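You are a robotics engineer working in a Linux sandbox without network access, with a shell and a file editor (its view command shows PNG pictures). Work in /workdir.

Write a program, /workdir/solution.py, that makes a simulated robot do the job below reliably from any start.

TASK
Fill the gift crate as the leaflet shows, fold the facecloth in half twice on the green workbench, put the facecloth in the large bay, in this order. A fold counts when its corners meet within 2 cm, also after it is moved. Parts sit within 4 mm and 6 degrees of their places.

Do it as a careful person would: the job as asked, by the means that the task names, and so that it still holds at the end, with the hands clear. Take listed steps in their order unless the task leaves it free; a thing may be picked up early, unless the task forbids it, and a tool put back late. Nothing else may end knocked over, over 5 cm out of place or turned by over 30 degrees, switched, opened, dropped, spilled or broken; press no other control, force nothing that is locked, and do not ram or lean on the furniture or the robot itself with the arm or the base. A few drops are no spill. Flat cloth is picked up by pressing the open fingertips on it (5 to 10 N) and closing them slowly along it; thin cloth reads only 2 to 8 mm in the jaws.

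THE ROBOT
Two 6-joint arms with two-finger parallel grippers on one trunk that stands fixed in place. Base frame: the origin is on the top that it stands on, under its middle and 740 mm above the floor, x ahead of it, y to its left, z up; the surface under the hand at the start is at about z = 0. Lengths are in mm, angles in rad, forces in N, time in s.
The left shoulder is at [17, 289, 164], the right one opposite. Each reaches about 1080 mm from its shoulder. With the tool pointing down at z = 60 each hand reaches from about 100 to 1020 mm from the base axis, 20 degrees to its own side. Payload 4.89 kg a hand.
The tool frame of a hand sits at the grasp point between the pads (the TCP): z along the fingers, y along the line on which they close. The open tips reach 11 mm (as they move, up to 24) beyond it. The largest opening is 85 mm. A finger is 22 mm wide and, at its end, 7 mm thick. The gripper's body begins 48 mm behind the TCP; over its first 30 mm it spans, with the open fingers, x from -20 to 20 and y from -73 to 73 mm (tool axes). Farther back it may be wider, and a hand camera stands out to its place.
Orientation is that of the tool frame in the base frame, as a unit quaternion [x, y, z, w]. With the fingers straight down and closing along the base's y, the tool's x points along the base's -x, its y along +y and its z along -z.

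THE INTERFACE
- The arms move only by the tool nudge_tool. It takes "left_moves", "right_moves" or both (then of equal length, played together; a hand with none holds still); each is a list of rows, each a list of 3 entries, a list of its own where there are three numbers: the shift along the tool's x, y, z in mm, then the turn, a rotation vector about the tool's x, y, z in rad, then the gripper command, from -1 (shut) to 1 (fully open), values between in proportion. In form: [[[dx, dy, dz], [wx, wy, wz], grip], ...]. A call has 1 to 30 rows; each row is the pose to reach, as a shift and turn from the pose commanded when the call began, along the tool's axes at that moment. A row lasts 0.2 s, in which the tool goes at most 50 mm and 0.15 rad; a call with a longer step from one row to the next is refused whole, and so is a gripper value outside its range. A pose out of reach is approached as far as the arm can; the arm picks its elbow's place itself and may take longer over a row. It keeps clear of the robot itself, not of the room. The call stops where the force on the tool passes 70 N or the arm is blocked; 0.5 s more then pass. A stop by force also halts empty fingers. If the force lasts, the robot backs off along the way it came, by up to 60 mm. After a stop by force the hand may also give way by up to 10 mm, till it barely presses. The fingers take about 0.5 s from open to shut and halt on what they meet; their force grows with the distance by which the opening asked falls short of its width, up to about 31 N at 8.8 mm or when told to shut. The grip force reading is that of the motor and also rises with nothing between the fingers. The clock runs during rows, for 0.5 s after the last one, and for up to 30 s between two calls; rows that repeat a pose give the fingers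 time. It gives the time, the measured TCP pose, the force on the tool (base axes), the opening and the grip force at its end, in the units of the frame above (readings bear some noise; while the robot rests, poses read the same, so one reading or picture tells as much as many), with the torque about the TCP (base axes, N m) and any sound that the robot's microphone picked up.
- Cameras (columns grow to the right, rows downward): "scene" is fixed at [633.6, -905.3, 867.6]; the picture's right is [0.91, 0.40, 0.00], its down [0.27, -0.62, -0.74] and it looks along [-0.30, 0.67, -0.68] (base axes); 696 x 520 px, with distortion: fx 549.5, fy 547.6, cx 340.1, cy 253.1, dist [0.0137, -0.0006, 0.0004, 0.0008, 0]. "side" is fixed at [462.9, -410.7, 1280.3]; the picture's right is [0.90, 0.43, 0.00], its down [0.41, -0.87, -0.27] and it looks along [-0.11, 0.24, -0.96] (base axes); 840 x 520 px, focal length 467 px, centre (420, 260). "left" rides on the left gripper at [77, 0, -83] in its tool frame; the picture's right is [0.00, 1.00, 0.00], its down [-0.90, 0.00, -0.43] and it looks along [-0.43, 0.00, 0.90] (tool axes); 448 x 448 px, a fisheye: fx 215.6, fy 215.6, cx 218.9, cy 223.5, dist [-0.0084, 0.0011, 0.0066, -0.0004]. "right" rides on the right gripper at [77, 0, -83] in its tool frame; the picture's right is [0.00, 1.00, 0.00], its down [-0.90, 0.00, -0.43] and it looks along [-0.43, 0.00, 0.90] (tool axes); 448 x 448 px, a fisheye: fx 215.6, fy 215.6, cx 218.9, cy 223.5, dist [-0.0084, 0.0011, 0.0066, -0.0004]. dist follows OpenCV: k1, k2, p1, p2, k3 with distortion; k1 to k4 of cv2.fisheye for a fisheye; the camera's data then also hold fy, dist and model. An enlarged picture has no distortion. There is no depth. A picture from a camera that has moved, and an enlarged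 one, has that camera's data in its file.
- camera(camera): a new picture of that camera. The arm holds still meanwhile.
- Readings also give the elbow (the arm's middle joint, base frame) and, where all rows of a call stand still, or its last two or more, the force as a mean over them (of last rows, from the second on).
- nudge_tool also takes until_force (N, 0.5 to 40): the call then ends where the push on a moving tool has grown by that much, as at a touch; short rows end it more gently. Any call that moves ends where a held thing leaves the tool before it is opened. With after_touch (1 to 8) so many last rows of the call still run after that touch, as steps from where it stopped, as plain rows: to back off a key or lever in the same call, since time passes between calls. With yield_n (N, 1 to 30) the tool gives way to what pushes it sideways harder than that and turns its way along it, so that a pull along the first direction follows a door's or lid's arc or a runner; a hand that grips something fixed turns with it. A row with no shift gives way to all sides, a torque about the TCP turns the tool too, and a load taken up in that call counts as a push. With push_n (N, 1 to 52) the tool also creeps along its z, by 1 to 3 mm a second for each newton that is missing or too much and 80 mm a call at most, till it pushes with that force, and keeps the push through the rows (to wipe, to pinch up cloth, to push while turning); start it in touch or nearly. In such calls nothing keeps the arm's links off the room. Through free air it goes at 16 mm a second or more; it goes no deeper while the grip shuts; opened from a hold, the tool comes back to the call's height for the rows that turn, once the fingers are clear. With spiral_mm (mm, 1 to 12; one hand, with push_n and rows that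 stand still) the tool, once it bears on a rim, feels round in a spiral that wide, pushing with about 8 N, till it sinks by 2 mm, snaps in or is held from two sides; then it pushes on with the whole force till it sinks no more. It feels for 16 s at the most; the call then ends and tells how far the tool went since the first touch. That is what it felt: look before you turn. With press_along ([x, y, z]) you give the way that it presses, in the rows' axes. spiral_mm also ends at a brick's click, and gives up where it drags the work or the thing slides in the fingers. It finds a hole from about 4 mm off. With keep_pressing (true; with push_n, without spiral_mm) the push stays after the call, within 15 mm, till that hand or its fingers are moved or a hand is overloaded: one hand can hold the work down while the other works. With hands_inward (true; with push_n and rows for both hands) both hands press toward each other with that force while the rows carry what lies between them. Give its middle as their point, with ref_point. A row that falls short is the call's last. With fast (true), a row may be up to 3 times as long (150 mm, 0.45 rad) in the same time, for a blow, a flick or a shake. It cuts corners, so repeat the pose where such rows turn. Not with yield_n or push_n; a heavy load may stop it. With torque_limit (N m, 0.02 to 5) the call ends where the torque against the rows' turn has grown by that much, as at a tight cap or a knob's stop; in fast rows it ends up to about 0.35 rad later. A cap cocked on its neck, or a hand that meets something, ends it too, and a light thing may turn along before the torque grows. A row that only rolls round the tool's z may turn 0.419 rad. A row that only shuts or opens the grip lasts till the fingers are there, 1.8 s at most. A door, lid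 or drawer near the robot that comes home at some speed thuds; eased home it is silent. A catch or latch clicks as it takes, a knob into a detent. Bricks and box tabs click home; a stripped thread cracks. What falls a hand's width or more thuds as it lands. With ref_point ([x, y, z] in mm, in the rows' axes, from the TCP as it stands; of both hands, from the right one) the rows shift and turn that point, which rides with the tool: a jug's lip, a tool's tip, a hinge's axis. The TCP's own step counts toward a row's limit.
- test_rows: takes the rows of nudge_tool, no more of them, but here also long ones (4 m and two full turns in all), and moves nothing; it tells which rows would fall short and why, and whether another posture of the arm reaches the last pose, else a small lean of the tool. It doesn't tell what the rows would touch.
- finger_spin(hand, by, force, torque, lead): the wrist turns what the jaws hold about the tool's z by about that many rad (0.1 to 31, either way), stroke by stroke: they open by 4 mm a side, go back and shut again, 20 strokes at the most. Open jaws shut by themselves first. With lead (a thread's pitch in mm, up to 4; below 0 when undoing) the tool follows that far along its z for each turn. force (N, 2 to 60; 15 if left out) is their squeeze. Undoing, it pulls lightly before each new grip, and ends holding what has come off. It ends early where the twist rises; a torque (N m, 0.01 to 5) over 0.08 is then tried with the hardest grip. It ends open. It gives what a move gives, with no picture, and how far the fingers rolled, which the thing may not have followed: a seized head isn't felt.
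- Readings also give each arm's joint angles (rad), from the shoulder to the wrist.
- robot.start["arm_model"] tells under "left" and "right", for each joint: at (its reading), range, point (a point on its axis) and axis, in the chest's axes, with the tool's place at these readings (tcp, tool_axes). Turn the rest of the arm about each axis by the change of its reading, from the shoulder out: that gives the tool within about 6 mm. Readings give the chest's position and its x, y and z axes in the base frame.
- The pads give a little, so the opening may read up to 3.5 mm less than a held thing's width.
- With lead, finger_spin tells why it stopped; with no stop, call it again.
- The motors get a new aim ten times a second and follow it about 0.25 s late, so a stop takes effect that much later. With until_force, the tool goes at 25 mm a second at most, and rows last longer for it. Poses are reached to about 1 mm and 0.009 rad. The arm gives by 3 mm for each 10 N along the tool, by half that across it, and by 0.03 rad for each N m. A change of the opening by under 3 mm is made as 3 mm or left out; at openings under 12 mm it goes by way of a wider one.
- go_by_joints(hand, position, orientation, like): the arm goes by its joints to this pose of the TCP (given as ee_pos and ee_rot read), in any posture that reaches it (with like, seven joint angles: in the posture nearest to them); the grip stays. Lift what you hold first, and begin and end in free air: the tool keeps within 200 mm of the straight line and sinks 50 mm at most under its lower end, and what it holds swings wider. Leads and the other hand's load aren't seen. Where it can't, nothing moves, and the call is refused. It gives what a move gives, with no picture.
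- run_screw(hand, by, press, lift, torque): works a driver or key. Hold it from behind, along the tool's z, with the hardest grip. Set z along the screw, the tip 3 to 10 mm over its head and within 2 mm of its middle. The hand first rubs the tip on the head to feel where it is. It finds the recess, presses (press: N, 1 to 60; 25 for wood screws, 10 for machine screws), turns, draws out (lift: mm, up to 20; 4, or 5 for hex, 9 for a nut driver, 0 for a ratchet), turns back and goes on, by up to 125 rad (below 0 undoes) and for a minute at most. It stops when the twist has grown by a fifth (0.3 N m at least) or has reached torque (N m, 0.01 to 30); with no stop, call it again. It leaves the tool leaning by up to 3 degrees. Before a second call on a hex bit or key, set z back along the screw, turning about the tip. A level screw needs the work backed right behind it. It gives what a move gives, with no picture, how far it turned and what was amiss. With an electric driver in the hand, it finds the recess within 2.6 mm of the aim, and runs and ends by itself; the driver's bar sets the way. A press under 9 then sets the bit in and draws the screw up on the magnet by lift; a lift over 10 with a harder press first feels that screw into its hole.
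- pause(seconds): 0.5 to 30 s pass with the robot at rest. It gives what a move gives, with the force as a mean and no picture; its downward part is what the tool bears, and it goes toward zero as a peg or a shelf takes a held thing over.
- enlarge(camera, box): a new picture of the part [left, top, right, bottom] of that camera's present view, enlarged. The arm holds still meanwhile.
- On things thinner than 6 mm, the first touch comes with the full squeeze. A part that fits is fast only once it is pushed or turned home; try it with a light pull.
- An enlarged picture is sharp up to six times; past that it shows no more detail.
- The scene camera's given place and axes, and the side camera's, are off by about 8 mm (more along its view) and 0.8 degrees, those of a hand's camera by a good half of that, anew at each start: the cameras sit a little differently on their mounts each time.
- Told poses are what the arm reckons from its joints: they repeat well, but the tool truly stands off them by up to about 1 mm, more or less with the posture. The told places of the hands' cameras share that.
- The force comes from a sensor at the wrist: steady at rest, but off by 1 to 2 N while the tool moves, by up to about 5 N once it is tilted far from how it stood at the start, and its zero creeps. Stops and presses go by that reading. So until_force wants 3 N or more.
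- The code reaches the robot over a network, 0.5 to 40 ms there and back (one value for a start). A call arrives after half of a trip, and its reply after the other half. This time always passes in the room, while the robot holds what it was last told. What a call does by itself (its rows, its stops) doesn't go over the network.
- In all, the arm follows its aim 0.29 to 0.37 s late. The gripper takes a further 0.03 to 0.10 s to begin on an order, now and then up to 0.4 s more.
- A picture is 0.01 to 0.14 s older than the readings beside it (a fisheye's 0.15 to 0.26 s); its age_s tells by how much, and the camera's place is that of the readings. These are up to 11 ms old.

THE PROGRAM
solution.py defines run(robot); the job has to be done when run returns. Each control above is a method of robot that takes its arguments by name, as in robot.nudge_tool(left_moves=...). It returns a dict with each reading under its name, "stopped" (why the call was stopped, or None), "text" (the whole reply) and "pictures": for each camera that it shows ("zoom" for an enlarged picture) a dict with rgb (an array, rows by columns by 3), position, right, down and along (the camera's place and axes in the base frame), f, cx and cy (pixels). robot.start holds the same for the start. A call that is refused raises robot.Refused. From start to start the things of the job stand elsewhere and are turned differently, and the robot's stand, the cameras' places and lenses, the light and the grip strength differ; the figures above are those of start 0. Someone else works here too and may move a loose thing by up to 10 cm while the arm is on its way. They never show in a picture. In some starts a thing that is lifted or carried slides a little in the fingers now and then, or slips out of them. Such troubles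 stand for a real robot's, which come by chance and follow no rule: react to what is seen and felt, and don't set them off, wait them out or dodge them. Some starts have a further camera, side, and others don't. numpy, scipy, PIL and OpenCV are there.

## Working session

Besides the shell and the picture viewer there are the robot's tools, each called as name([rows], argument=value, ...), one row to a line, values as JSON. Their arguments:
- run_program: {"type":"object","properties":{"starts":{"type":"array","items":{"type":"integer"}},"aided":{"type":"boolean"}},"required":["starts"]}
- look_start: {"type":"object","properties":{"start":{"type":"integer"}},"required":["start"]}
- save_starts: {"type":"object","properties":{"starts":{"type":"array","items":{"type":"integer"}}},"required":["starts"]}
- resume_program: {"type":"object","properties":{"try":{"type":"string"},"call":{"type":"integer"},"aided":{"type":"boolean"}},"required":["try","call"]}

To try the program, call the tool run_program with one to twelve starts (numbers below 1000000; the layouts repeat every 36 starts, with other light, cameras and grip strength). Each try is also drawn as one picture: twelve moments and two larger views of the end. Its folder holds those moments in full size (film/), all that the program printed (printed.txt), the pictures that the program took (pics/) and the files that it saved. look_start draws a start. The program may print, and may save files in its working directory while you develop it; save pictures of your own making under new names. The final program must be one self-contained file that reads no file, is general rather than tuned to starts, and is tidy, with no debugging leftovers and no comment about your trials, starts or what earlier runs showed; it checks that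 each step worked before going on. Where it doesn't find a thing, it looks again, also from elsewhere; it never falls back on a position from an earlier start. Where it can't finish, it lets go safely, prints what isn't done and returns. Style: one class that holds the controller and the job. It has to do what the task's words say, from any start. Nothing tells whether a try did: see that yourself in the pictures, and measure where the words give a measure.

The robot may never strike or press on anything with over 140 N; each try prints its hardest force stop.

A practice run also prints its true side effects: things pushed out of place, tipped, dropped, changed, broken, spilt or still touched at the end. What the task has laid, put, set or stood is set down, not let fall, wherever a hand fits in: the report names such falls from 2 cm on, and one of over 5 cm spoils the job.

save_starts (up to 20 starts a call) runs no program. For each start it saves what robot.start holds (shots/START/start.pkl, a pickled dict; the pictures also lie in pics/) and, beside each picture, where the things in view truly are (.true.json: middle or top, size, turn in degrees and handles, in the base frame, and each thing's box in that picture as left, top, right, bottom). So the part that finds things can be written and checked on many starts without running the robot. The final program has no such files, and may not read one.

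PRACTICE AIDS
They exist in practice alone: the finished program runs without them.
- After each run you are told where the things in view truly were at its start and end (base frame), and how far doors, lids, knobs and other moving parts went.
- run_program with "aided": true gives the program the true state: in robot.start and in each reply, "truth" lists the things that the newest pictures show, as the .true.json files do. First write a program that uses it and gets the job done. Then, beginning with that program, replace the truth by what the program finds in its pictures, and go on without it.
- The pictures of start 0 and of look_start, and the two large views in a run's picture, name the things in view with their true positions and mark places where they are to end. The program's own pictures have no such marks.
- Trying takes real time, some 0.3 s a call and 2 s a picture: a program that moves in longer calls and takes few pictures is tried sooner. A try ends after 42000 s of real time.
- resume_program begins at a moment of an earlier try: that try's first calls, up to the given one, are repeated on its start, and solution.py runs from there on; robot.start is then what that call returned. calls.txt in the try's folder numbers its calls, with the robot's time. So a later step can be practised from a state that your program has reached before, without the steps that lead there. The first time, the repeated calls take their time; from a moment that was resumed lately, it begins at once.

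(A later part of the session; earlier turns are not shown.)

```bash
cd /workdir; wc -l parts/*.py exp/debug.py exp/c20.py tools/*.py | tail -80
```

```text
    78 parts/00_head.py
   328 parts/10_motion.py
   117 parts/20_camera.py
   175 parts/25_fit.py
   160 parts/27_find.py
   149 parts/30_scene.py
   433 parts/35_parts.py
   653 parts/40_cloth.py
    23 parts/90_job.py
   131 exp/debug.py
    29 exp/c20.py
    23 tools/arm.py
    13 tools/colours.py
    13 tools/cv.py
    37 tools/dev.py
    18 tools/f1.py
    42 tools/fake.py
     9 tools/fake2.py
    24 tools/lay.py
    14 tools/mont.py
    10 tools/off.py
    13 tools/res.py
    31 tools/scatter.py
    12 tools/sj.py
    21 tools/sn.py
    33 tools/sum.py
    15 tools/t_al.py
     9 tools/t_c1.py
    42 tools/t_dims.py
    17 tools/t_div.py
    15 tools/t_f2.py
    18 tools/t_f3.py
    12 tools/t_f4.py
     6 tools/t_f5.py
    23 tools/t_f6.py
    23 tools/t_find.py
     9 tools/t_hit.py
    20 tools/t_k.py
    21 tools/t_k2.py
    23 tools/t_k3.py
     9 tools/t_l12.py
    20 tools/t_lane.py
    16 tools/t_lane2.py
     7 tools/t_leaf.py
    10 tools/t_lying.py
    17 tools/t_m.py
    30 tools/t_m3.py
    26 tools/t_m4.py
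    14 tools/t_m5.py
    24 tools/t_map.py
    29 tools/t_plan.py
    30 tools/t_prof.py
    24 tools/t_r1.py
    21 tools/t_s.py
    11 tools/t_s2.py
    22 tools/t_strip.py
    25 tools/t_tilt.py
    44 tools/t_top.py
    20 tools/t_way.py
    13 tools/t_x.py
    24 tools/t_y.py
    24 tools/t_y2.py
    15 tools/t_z.py
    12 tools/truth.py
     8 tools/var.py
    11 tools/vv.py
  3348 total
```

```bash
cd /workdir; cat parts/00_head.py parts/10_motion.py
```

```text
"""Fill the gift crate, fold the facecloth in half twice and lay it in the large bay.

A pose is [x, y, z, lean_x, lean_y, yaw]: the tool points straight down, is turned by yaw
about the vertical and then leant by the level rotation vector (lean_x, lean_y).
Lengths are in mm, angles in rad, forces in N.
"""
import itertools

import cv2
import numpy as np
from scipy import ndimage
from scipy.optimize import least_squares
from scipy.spatial.distance import cdist
from scipy.spatial.transform import Rotation

HANDS = ("left", "right")
UP = np.array([0.0, 0.0, 1.0])
TOOL_DOWN = np.diag([-1.0, 1.0, -1.0])
FULL_GAP = 85.0

MOUNT_SLACK = (5.0, 5.0, 8.0, 0.01, 0.01, 0.01)
SLACK_FREE = (30.0, 30.0, 10.0, 0.2, 0.2, 0.4)
SLACK_NEAR = (5.0, 5.0, 3.0, 0.05, 0.05, 0.1)
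SLACK_FIXED = (0.3, 0.3, 0.3, 0.003, 0.003, 0.003)
SLACK_LEVEL = (30.0, 30.0, 0.01, 1e-4, 1e-4, 0.3)
SLACK_RESTING = (10.0, 10.0, 0.2, 0.002, 0.002, 0.2)
SLACK_COARSE = (30.0, 30.0, 5.0, 0.01, 0.01, 0.3)

NAMES = {"long": "long divider", "short": "short divider", "pink": "pink bottle", "teal": "teal flask",
         "orange": "orange bottle", "purple": "purple jar", "blue": "blue bottle"}

# Hue, its spread and the least saturation.
COLOURS = {"wood": (42.0, 12.5, 0.25), "brown": (20.0, 10.0, 0.28), "orange": (24.0, 9.0, 0.58),
           "bench": (132.0, 34.0, 0.08), "teal": (177.0, 11.0, 0.45), "blue": (218.0, 16.0, 0.4),
           "purple": (272.0, 20.0, 0.3), "pink": (342.0, 20.0, 0.18), "white": (0.0, 180.0, 0.0)}

BOARD_TOP = 8.0
CRATE_HALF = (126.0, 129.0, 20.0)
CRATE_FLOOR, SLOT_TOP, CRATE_RIM = 5.0, 36.5, 40.0
DIVIDERS = {"long": (122.5, 2.0, 18.0), "short": (22.5, 2.0, 18.0)}
# Radius, heights of shoulder and neck, radius of the cap, whole height.
BOTTLES = {"pink": (19.2, 52.0, 62.0, 10.1, 84.0), "teal": (20.0, 71.0, 79.0, 12.0, 96.0),
           "orange": (19.8, 59.5, 67.0, 16.7, 86.0), "purple": (20.5, 39.0, 41.5, 20.3, 56.0),
           "blue": (19.5, 52.0, 61.0, 13.8, 78.0)}
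# The leaflet's steps: each part with its place in the crate, x towards the large bay, and its turn.
STEPS = ([("long", -72.0, 0.0, np.pi / 2)] + [("short", -97.0, y, 0.0) for y in (-75.0, -25.0, 25.0, 75.0)]
         + [(kind, -97.0, 50.0 * bay - 100.0, 0.0) for bay, kind in enumerate(("pink", "teal", "orange", "purple", "blue"))])
LEAFLET_HALF = 210.0
LEAFLET_FACE = ((96.0, 2.0), (-45.0, 265.0))
CLOTH_SIDE = 300.0
# A pinch: the opening it starts with, and how far it lies from the side and from the held edge of the cloth.
PINCH_GAP, PINCH_ASIDE, PINCH_INSET = 50.0, 24.0, 46.0
RELEASE_GAP = 34.0
# How far the inner layer comes to stand out by going round the second crease.
INNER_GAIN = 19.0
P = dict(gap1=50.0, reach1=38.0, aside1=24.0, tilt1=0.001, push1=7.0, flap1=50.0, high1=14.5, tilt4=0.001, shift=11.0, skew=0.0, slack=0.0, aside2=24.0, aside3=22.0, reach2=36.0, flap2=19.0, high2=24.0, gap2=50.0, push2=7.0, tilt2=0.25, reach3=62.0, tilt3=0.26, gap3=78.0, push3=16.0)


class Job:
    """The controller of both arms and the job that they do."""

    def __init__(self, robot):
        self.robot = robot
        self.start = robot.start
        self.now = dict(robot.start)
        self.gap = {hand: FULL_GAP for hand in HANDS}
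        self.mount = {hand: np.zeros(6) for hand in HANDS}
        self.lens = {hand: self.lens_in_tool(hand) for hand in HANDS}
        self.gain = {hand: np.ones(3) for hand in HANDS}
        self.held = {hand: None for hand in HANDS}
        self.things = {}
        self.bench = np.zeros((0, 2), np.float32)
        self.cloth = None
        self.lane = None
        self.strips = []
        self.seated = []
        self.tried = []
        self.obstacles = {"mast": self.rings([(z, 36.0) for z in np.arange(0.0, 1000.0, 40.0)])[::3]}

    # ------------------------------------------------------------------ geometry

    @staticmethod
    def turn(vector):
        return Rotation.from_rotvec(vector).as_matrix()

    @staticmethod
    def unit(vector):
        vector = np.asarray(vector, float)
        return vector / max(np.linalg.norm(vector), 1e-9)

    @staticmethod
    def heading(angle):
        return np.array([np.cos(angle), np.sin(angle), 0.0])

    @staticmethod
    def bearing(vector):
        return float(np.arctan2(vector[1], vector[0]))

    @staticmethod
    def wrap(angle, near=0.0, period=2 * np.pi):
        return near + (angle - near + period / 2) % period - period / 2

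    @staticmethod
    def at(point, z=None, yaw=0.0, lean=(0.0, 0.0)):
        """A pose at this point, or over it at the height z."""
        return np.array([point[0], point[1], point[2] if z is None else z, lean[0], lean[1], yaw], float)

    @staticmethod
    def shifted(pose, shift):
        return np.asarray(pose, float) + np.r_[shift, 0.0, 0.0, 0.0]

    def near(self, pose, other):
        """The same pose with its yaw changed by whole turns to that of another."""
        return self.at(pose, None, self.wrap(pose[5], other[5]), pose[3:5])

    def lean_to(self, way, angle):
        """The lean that swings the fingertips towards a level direction."""
        return (np.cross(self.unit([way[0], way[1], 0.0]), UP) * angle)[:2]

    def axes(self, pose):
        return self.turn([pose[3], pose[4], 0.0]) @ self.turn([0.0, 0.0, pose[5]]) @ TOOL_DOWN

    def pose_of(self, hand, point, axes):
        """The pose with these tool axes, its yaw in the range that the wrist has there."""
        swing = np.cross(-UP, axes[:, 2])
        lean = self.unit(swing) * np.arctan2(np.linalg.norm(swing), -axes[2, 2])
        yaw = self.bearing((self.turn(-lean) @ axes @ TOOL_DOWN)[:, 0])
        return self.unwound(hand, self.at(point, None, yaw, lean))

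    # ------------------------------------------------------------------ the arms' shape

    @staticmethod
    def other(hand):
        return HANDS[1 - HANDS.index(hand)]

    @staticmethod
    def base(hand):
        return np.array([60.0, 420.0 if hand == "left" else -420.0, 164.0])

    def outward(self, hand, point):
        """The heading of the arm that holds its tool upright at this point."""
        way = np.asarray(point[:2]) - self.base(hand)[:2]
        aside = np.arcsin(134.0 / max(np.linalg.norm(way), 134.0))
        return self.bearing(way) + (aside if hand == "left" else -aside)

    def twist(self, hand, pose):
        """How far the wrist is rolled from the middle of its range, in the sense of the yaw."""
        axes = self.axes(pose)
        cross = np.cross(axes[:, 2], np.cross(UP, self.heading(self.outward(hand, pose[:3] - 242.0 * axes[:, 2]))))
        return -np.arctan2(cross @ axes[:, 1], -cross @ axes[:, 0])

    def unwound(self, hand, pose):
        """The same pose with its yaw changed by whole turns into the range of the wrist."""
        twist = self.twist(hand, pose)
        return self.at(pose, None, self.wrap(pose[5] - twist, self.outward(hand, pose)) + twist, pose[3:5])

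    def posture(self, hand, pose):
        """Joint angles and link capsules of the elbow-up arm at a pose; None if out of reach."""
        side = 1.0 if hand == "right" else -1.0
        axes, base = self.axes(pose), self.base(hand)
        wrist = pose[:3] - 242.0 * axes[:, 2]
        if np.linalg.norm((wrist - base)[:2]) < 150.0:
            return None
        heading = self.outward(hand, wrist)
        ahead = self.heading(heading)
        inward = side * np.cross(UP, ahead)
        cross = side * np.cross(axes[:, 2], inward)
        if np.linalg.norm(cross) < 0.25:
            return None
        cross = self.unit(cross)
        knuckle = wrist - 100.0 * cross
        forearm_end = knuckle - 127.0 * inward
        out, rise = (forearm_end - base) @ ahead, forearm_end[2] - base[2]
        span = np.hypot(out, rise)
        if not 170.0 < span < 795.0:
            return None
        shoulder_lean = np.arctan2(out, rise) - np.arccos((425.0**2 + span**2 - 392.0**2) / (850.0 * span))
        elbow_bend = np.pi - np.arccos((425.0**2 + 392.0**2 - span**2) / (850.0 * 392.0))
        pitch = shoulder_lean + elbow_bend - np.arctan2(cross @ ahead, cross[2]) + np.pi / 2
        bend = np.arccos(np.clip(axes[:, 2] @ inward, -1.0, 1.0))
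        roll = side * np.arctan2(cross @ axes[:, 1], -cross @ axes[:, 0])
        joints = np.array([side * heading, shoulder_lean, 0.0, elbow_bend, pitch, bend, roll])
        limits = np.array(self.start["arm_model"][hand]["range"])
        if np.any((joints < limits[:, 0] + 0.03)[[0, 1, 3, 4, 5, 6]] | (joints > limits[:, 1] - 0.03)[[0, 1, 3, 4, 5, 6]]):
            return None
        shoulder = base + 138.0 * inward
        elbow = shoulder + 425.0 * (np.sin(shoulder_lean) * ahead + np.cos(shoulder_lean) * UP)
        camera = pose[:3] + axes @ [80.0, 0.0, -98.0]
        links = [(shoulder, elbow, 59.0), (shoulder + 20.0 * inward, base, 62.0), (elbow + 9.0 * inward, elbow - 111.0 * inward, 57.0),
                 (elbow - 131.0 * inward, forearm_end, 41.0), (forearm_end - 20.0 * inward, knuckle + 5.0 * inward, 43.0),
                 (knuckle - 10.0 * cross, wrist + 10.0 * cross, 43.0), (wrist - 20.0 * axes[:, 2], pose[:3] - 115.0 * axes[:, 2], 42.0),
                 (camera, pose[:3] - 125.0 * axes[:, 2], 26.0)]
        return {"joints": joints, "links": links}

    @staticmethod
    def tip_reach(gap):
        """How far the fingertips stand beyond the TCP."""
        return float(np.interp(gap, [0, 20, 43, 60, 75, 85], [24.0, 24.0, 22.0, 19.0, 15.0, 11.0]))

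    def hand_boxes(self, gap):
        """The gripper as boxes (middle, half size) in the tool frame."""
        tip, half = self.tip_reach(gap), gap / 2
        boxes = [((0.0, 0.0, -70.0), (20.0, 62.0 + 0.13 * gap, 22.0))]
        for side in (-1.0, 1.0):
            boxes.append(((0.0, side * (half + 3.75), tip - 19.0), (11.0, 3.75, 19.0)))
            boxes.append(((0.0, side * (half + 10.0), tip - 38.0), (14.0, 10.0, 10.0)))
            boxes.append(((0.0, side * (half + 17.0), tip - 58.0), (19.0, 20.0, 10.0)))
        return boxes

    @staticmethod
    def link_distance(points, a, b):
        along = np.clip((points - a) @ (b - a) / ((b - a) @ (b - a)), 0.0, 1.0)
        return np.linalg.norm(points - a - along[:, None] * (b - a), axis=1)

    def arm_spheres(self, hand, pose, gap, fingers=True):
        """An arm with its gripper as spheres: rows of middle and radius."""
        posture = self.posture(hand, pose)
        links = [(a, b, radius + (0.0 if number else 15.0)) for number, (a, b, radius) in enumerate(posture["links"] if posture else [])]
        spheres = [np.c_[np.linspace(a, b, 2 + int(np.linalg.norm(b - a) / 30)), np.full(2 + int(np.linalg.norm(b - a) / 30), radius)]
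                   for a, b, radius in links]
        for y, z, radius in ((gap / 2, 10.0, 14.0), (gap / 2 + 8.0, -20.0, 18.0), (gap / 4 + 28.0, -55.0, 26.0), (20.0, -90.0, 34.0))[0 if fingers else 2:]:
            spheres.append(np.c_[pose[:3] + np.array([[0.0, y, z], [0.0, -y, z]]) @ self.axes(pose).T, [radius] * 2])
        return np.concatenate(spheres)

    @staticmethod
    def spheres_apart(first, second):
        return float((cdist(first[:, :3], second[:, :3]) - first[:, 3:] - second[:, 3]).min())

    def arms_apart(self, poses, gap=FULL_GAP, fingers=True):
        return self.spheres_apart(*(self.arm_spheres(hand, poses[hand], gap, fingers) for hand in HANDS))

    def clearance(self, hand, pose, gap=FULL_GAP, ignore=(), load=True, only_arm=False, spare=0.0):
        """The least distance of arm, gripper and load from the known things and the bench top; the arm may keep some to spare."""
        posture = self.posture(hand, pose)
        if posture is None:
            return -1000.0
        axes = self.axes(pose)
        least = min(min(a[2], b[2]) - radius for a, b, radius in posture["links"])
        clouds = [cloud for name, cloud in self.obstacles.items() if name not in ignore]
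        points = np.concatenate(clouds) if clouds else np.full((1, 3), 1e4)
        for number, (a, b, radius) in enumerate(posture["links"]):
            nearest = self.link_distance(points[points[:, 2] > min(a[2], b[2]) - radius - 100.0], a, b).min(initial=1e4)
            least = min(least, nearest - radius - (spare if number > 2 else 0.0))
        if only_arm:
            return float(least)
        local = (points[np.linalg.norm(points - pose[:3], axis=1) < 260.0] - pose[:3]) @ axes
        boxes = self.hand_boxes(gap)
        if load and self.held[hand]:
            corners = self.corners(self.held[hand])
            boxes.append(((corners.max(axis=0) + corners.min(axis=0)) / 2, np.ptp(corners, axis=0) / 2))
        for middle, half in boxes:
            beyond = np.abs(local - middle) - half
            apart = np.linalg.norm(np.maximum(beyond, 0.0), axis=1) + np.minimum(beyond.max(axis=1), 0.0)
            least = min(least, apart.min(initial=1e4))
            if middle[2] < -25.0:
                least = min(least, pose[2] + axes[2] @ middle - np.abs(axes[2]) @ half)
        return float(least)

    def way_clearance(self, hand, path, gap, floor=-np.inf):
        """The least clearance along a path, from the things and from the other arm; it ends early under the floor."""
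        other, least = self.other(hand), np.inf
        spheres = self.arm_spheres(other, self.pose(other), self.gap[other])
        for a, b in zip(path, path[1:]):
            for pose in np.linspace(a, b, 2 + int(np.linalg.norm((b - a) * [1, 1, 1, 200, 200, 100]) / 30))[1:]:
                apart = self.spheres_apart(self.arm_spheres(hand, pose, gap), spheres)
                least = min(least, self.clearance(hand, pose, gap), apart - 18.0)
                if least <= floor:
                    return least
        return least

    def ways(self, hand, here, goal):
        """Paths from one pose to another: up, across and down at first, then by ever other detours."""
        top = max(here[2], goal[2])
        for pull, rise in sorted(itertools.product((0.0, 70.0, 140.0, -80.0), (0.0, 30.0, 70.0, 130.0, 210.0, 300.0)),
                                 key=lambda way: abs(way[0]) + way[1]):
            ends = [self.at(pose, min(top + rise, max(top, 480.0)), pose[5], pose[3:5]) for pose in (here, goal)]
            middle = (ends[0] + ends[1]) / 2
            middle = self.shifted(middle, pull * self.unit((self.base(hand) - middle[:3]) * [1, 1, 0]))
            if min(here[2], goal[2]) > 230.0 and not pull and not rise:
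                yield [here, goal]
            yield [here, ends[0], middle, ends[1], goal]
        chance = np.random.default_rng(0)
        for spread in np.linspace(60.0, 220.0, 250):
            vias = [self.shifted(pose, chance.uniform(-spread, spread, 3) + 60.0 * UP) for pose in (here, goal)]
            yield [here, *(self.at(via, max(via[2], 160.0), via[5], via[3:5]) for via in vias), goal]

    def plan_way(self, hand, goal, gap):
        """The first of the ways that keeps clear, or else the clearest, and its clearance."""
        here, best = self.pose(hand), (-np.inf, [goal])
        wanted = min(28.0, self.clearance(hand, here, gap), self.way_clearance(hand, [goal, goal], gap)) - 4.0
        for number, path in enumerate(self.ways(hand, here, goal)):
            least = self.way_clearance(hand, path, gap, best[0] + 1.0)
            if least > best[0] + 1.0:
                best = (least, [pose for before, pose in zip(path, path[1:]) if np.abs(pose - before).max() > 1e-6] or [goal])
            if best[0] >= wanted or (number >= 24 and best[0] > 12.0):
                break
        return best

    # ------------------------------------------------------------------ moving

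    def call(self, name, **arguments):
        reply = getattr(self.robot, name)(**arguments)
        self.now.update(reply)
        return reply

    def tool(self, hand):
        """The measured place and axes of a tool."""
        return np.array(self.now[hand + "_ee_pos"], float), Rotation.from_quat(self.now[hand + "_ee_rot"]).as_matrix()

    def pose(self, hand):
        return self.pose_of(hand, *self.tool(hand))

    def opening(self, hand):
        return self.now[hand + "_finger_gap"]

    def row(self, hand, shift=(0.0, 0.0, 0.0), turn=(0.0, 0.0, 0.0)):
        return [[float(v) for v in shift], [float(v) for v in turn], float(2.0 * self.gap[hand] / FULL_GAP - 1.0)]

    def drive(self, paths, step=46.0, **options):
        """Lead one or both hands through equally many poses. True if they got to the end."""
        paths = {hand: [np.asarray(pose, float) for pose in path] for hand, path in paths.items()}
        last = {hand: self.pose(hand) for hand in paths}
        for _ in range(40):
            last = {hand: self.near(self.pose(hand), last[hand]) for hand in paths}
            origin = {hand: self.tool(hand) for hand in paths}
            rows = {hand: [] for hand in paths}
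            first = next(iter(paths))
            while paths[first] and len(rows[first]) < 30:
                ways = {hand: path[0] - last[hand] for hand, path in paths.items()}
                count = max(1, int(np.ceil(max(max(np.linalg.norm(way[:3]) / step,
                                                   (np.linalg.norm(way[3:5]) + abs(way[5])) / min(0.135, step / 110))
                                               for way in ways.values()))))
                for hand, (place, axes) in origin.items():
                    last[hand] = last[hand] + ways[hand] / count
                    turn = Rotation.from_matrix(axes.T @ self.axes(last[hand])).as_rotvec()
                    rows[hand].append(self.row(hand, axes.T @ (last[hand][:3] - place), turn))
                    if count == 1:
                        paths[hand].pop(0)
                if max(np.linalg.norm(made[-1][1]) for made in rows.values()) > 2.3:
                    break
            if self.call("nudge_tool", **{hand + "_moves": made for hand, made in rows.items()}, **options)["stopped"]:
                return False
            if any(np.linalg.norm(self.tool(hand)[0] - last[hand][:3]) > 16.0 for hand in paths):
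                self.now["stopped"] = "it cannot get there"
                return False
            if not paths[first]:
                return True
        return False

    def move(self, hand, *path, gap=None, **options):
        if gap is not None:
            self.gap[hand] = float(gap)
        return self.drive({hand: path}, **options)

    def set_gap(self, hands, gap, rows=1, **options):
        """Open or shut one or both grippers where they stand; more rows make it slower."""
        moves = {}
        for hand in [hands] if isinstance(hands, str) else hands:
            moves[hand + "_moves"] = []
            for between in np.linspace(self.gap[hand], gap, rows + 1)[1:]:
                self.gap[hand] = float(between)
                moves[hand + "_moves"].append(self.row(hand))
        return self.call("nudge_tool", **moves, **options)

    def go(self, hand, *path, **options):
        if not self.move(hand, *path, **options):
            raise RuntimeError(f"the {hand} arm was stopped: {self.now['stopped']}")

    def go_exactly(self, hand, goal, **options):
        for _ in range(3):
            self.go(hand, goal, **options)
            if np.abs((self.pose(hand) - goal) * [1, 1, 0.5, 60, 60, 120]).max() < 0.15:
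                break

    def travel(self, hand, goal, gap=None):
        """Go to a pose by a way that keeps clear of everything known; an empty other hand makes room."""
        goal = self.unwound(hand, goal)
        widest = max(self.gap[hand], gap or 0.0)
        least, path = self.plan_way(hand, goal, widest)
        if least < 10.0 and not self.held[self.other(hand)] and not self.parked(self.other(hand)) and not self.parked(hand, goal):
            self.park(self.other(hand))
            least, path = self.plan_way(hand, goal, widest)
        if least < -4.0:
            raise RuntimeError(f"no clear way for the {hand} arm")
        self.go(hand, *path, gap=gap, step=36.0 if self.held[hand] else 46.0)

    def home(self, hand):
        """A pose out of the way: as far to the arm's own side as the things there allow."""
        side = 1.0 if hand == "left" else -1.0
        poses = [self.at(self.base(hand) + 430.0 * self.heading(-side * angle), 420.0) for angle in (-0.1, 0.1, 0.3, 0.5, 0.7)]
        return max(poses, key=lambda pose: min(self.clearance(hand, pose, only_arm=True), 35.0))

    def parked(self, hand, pose=None):
        return np.linalg.norm((self.pose(hand) if pose is None else pose)[:3] - self.home(hand)[:3]) < 30.0

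    def park(self, hand):
        if not self.parked(hand):
            self.travel(hand, self.home(hand))

    def right_arms(self):
        """Bring an arm that stands in another posture into the one with the elbow up."""
        for hand in HANDS:
            posture = self.posture(hand, self.pose(hand))
            if posture is None or np.abs(posture["joints"] - self.now[hand + "_joint angles"]).max() > 0.4:
                self.call("go_by_joints", hand=hand, position=self.home(hand)[:3].tolist(), orientation=[0, 1, 0, 0],
                          like=self.posture(hand, self.home(hand))["joints"].tolist())
```

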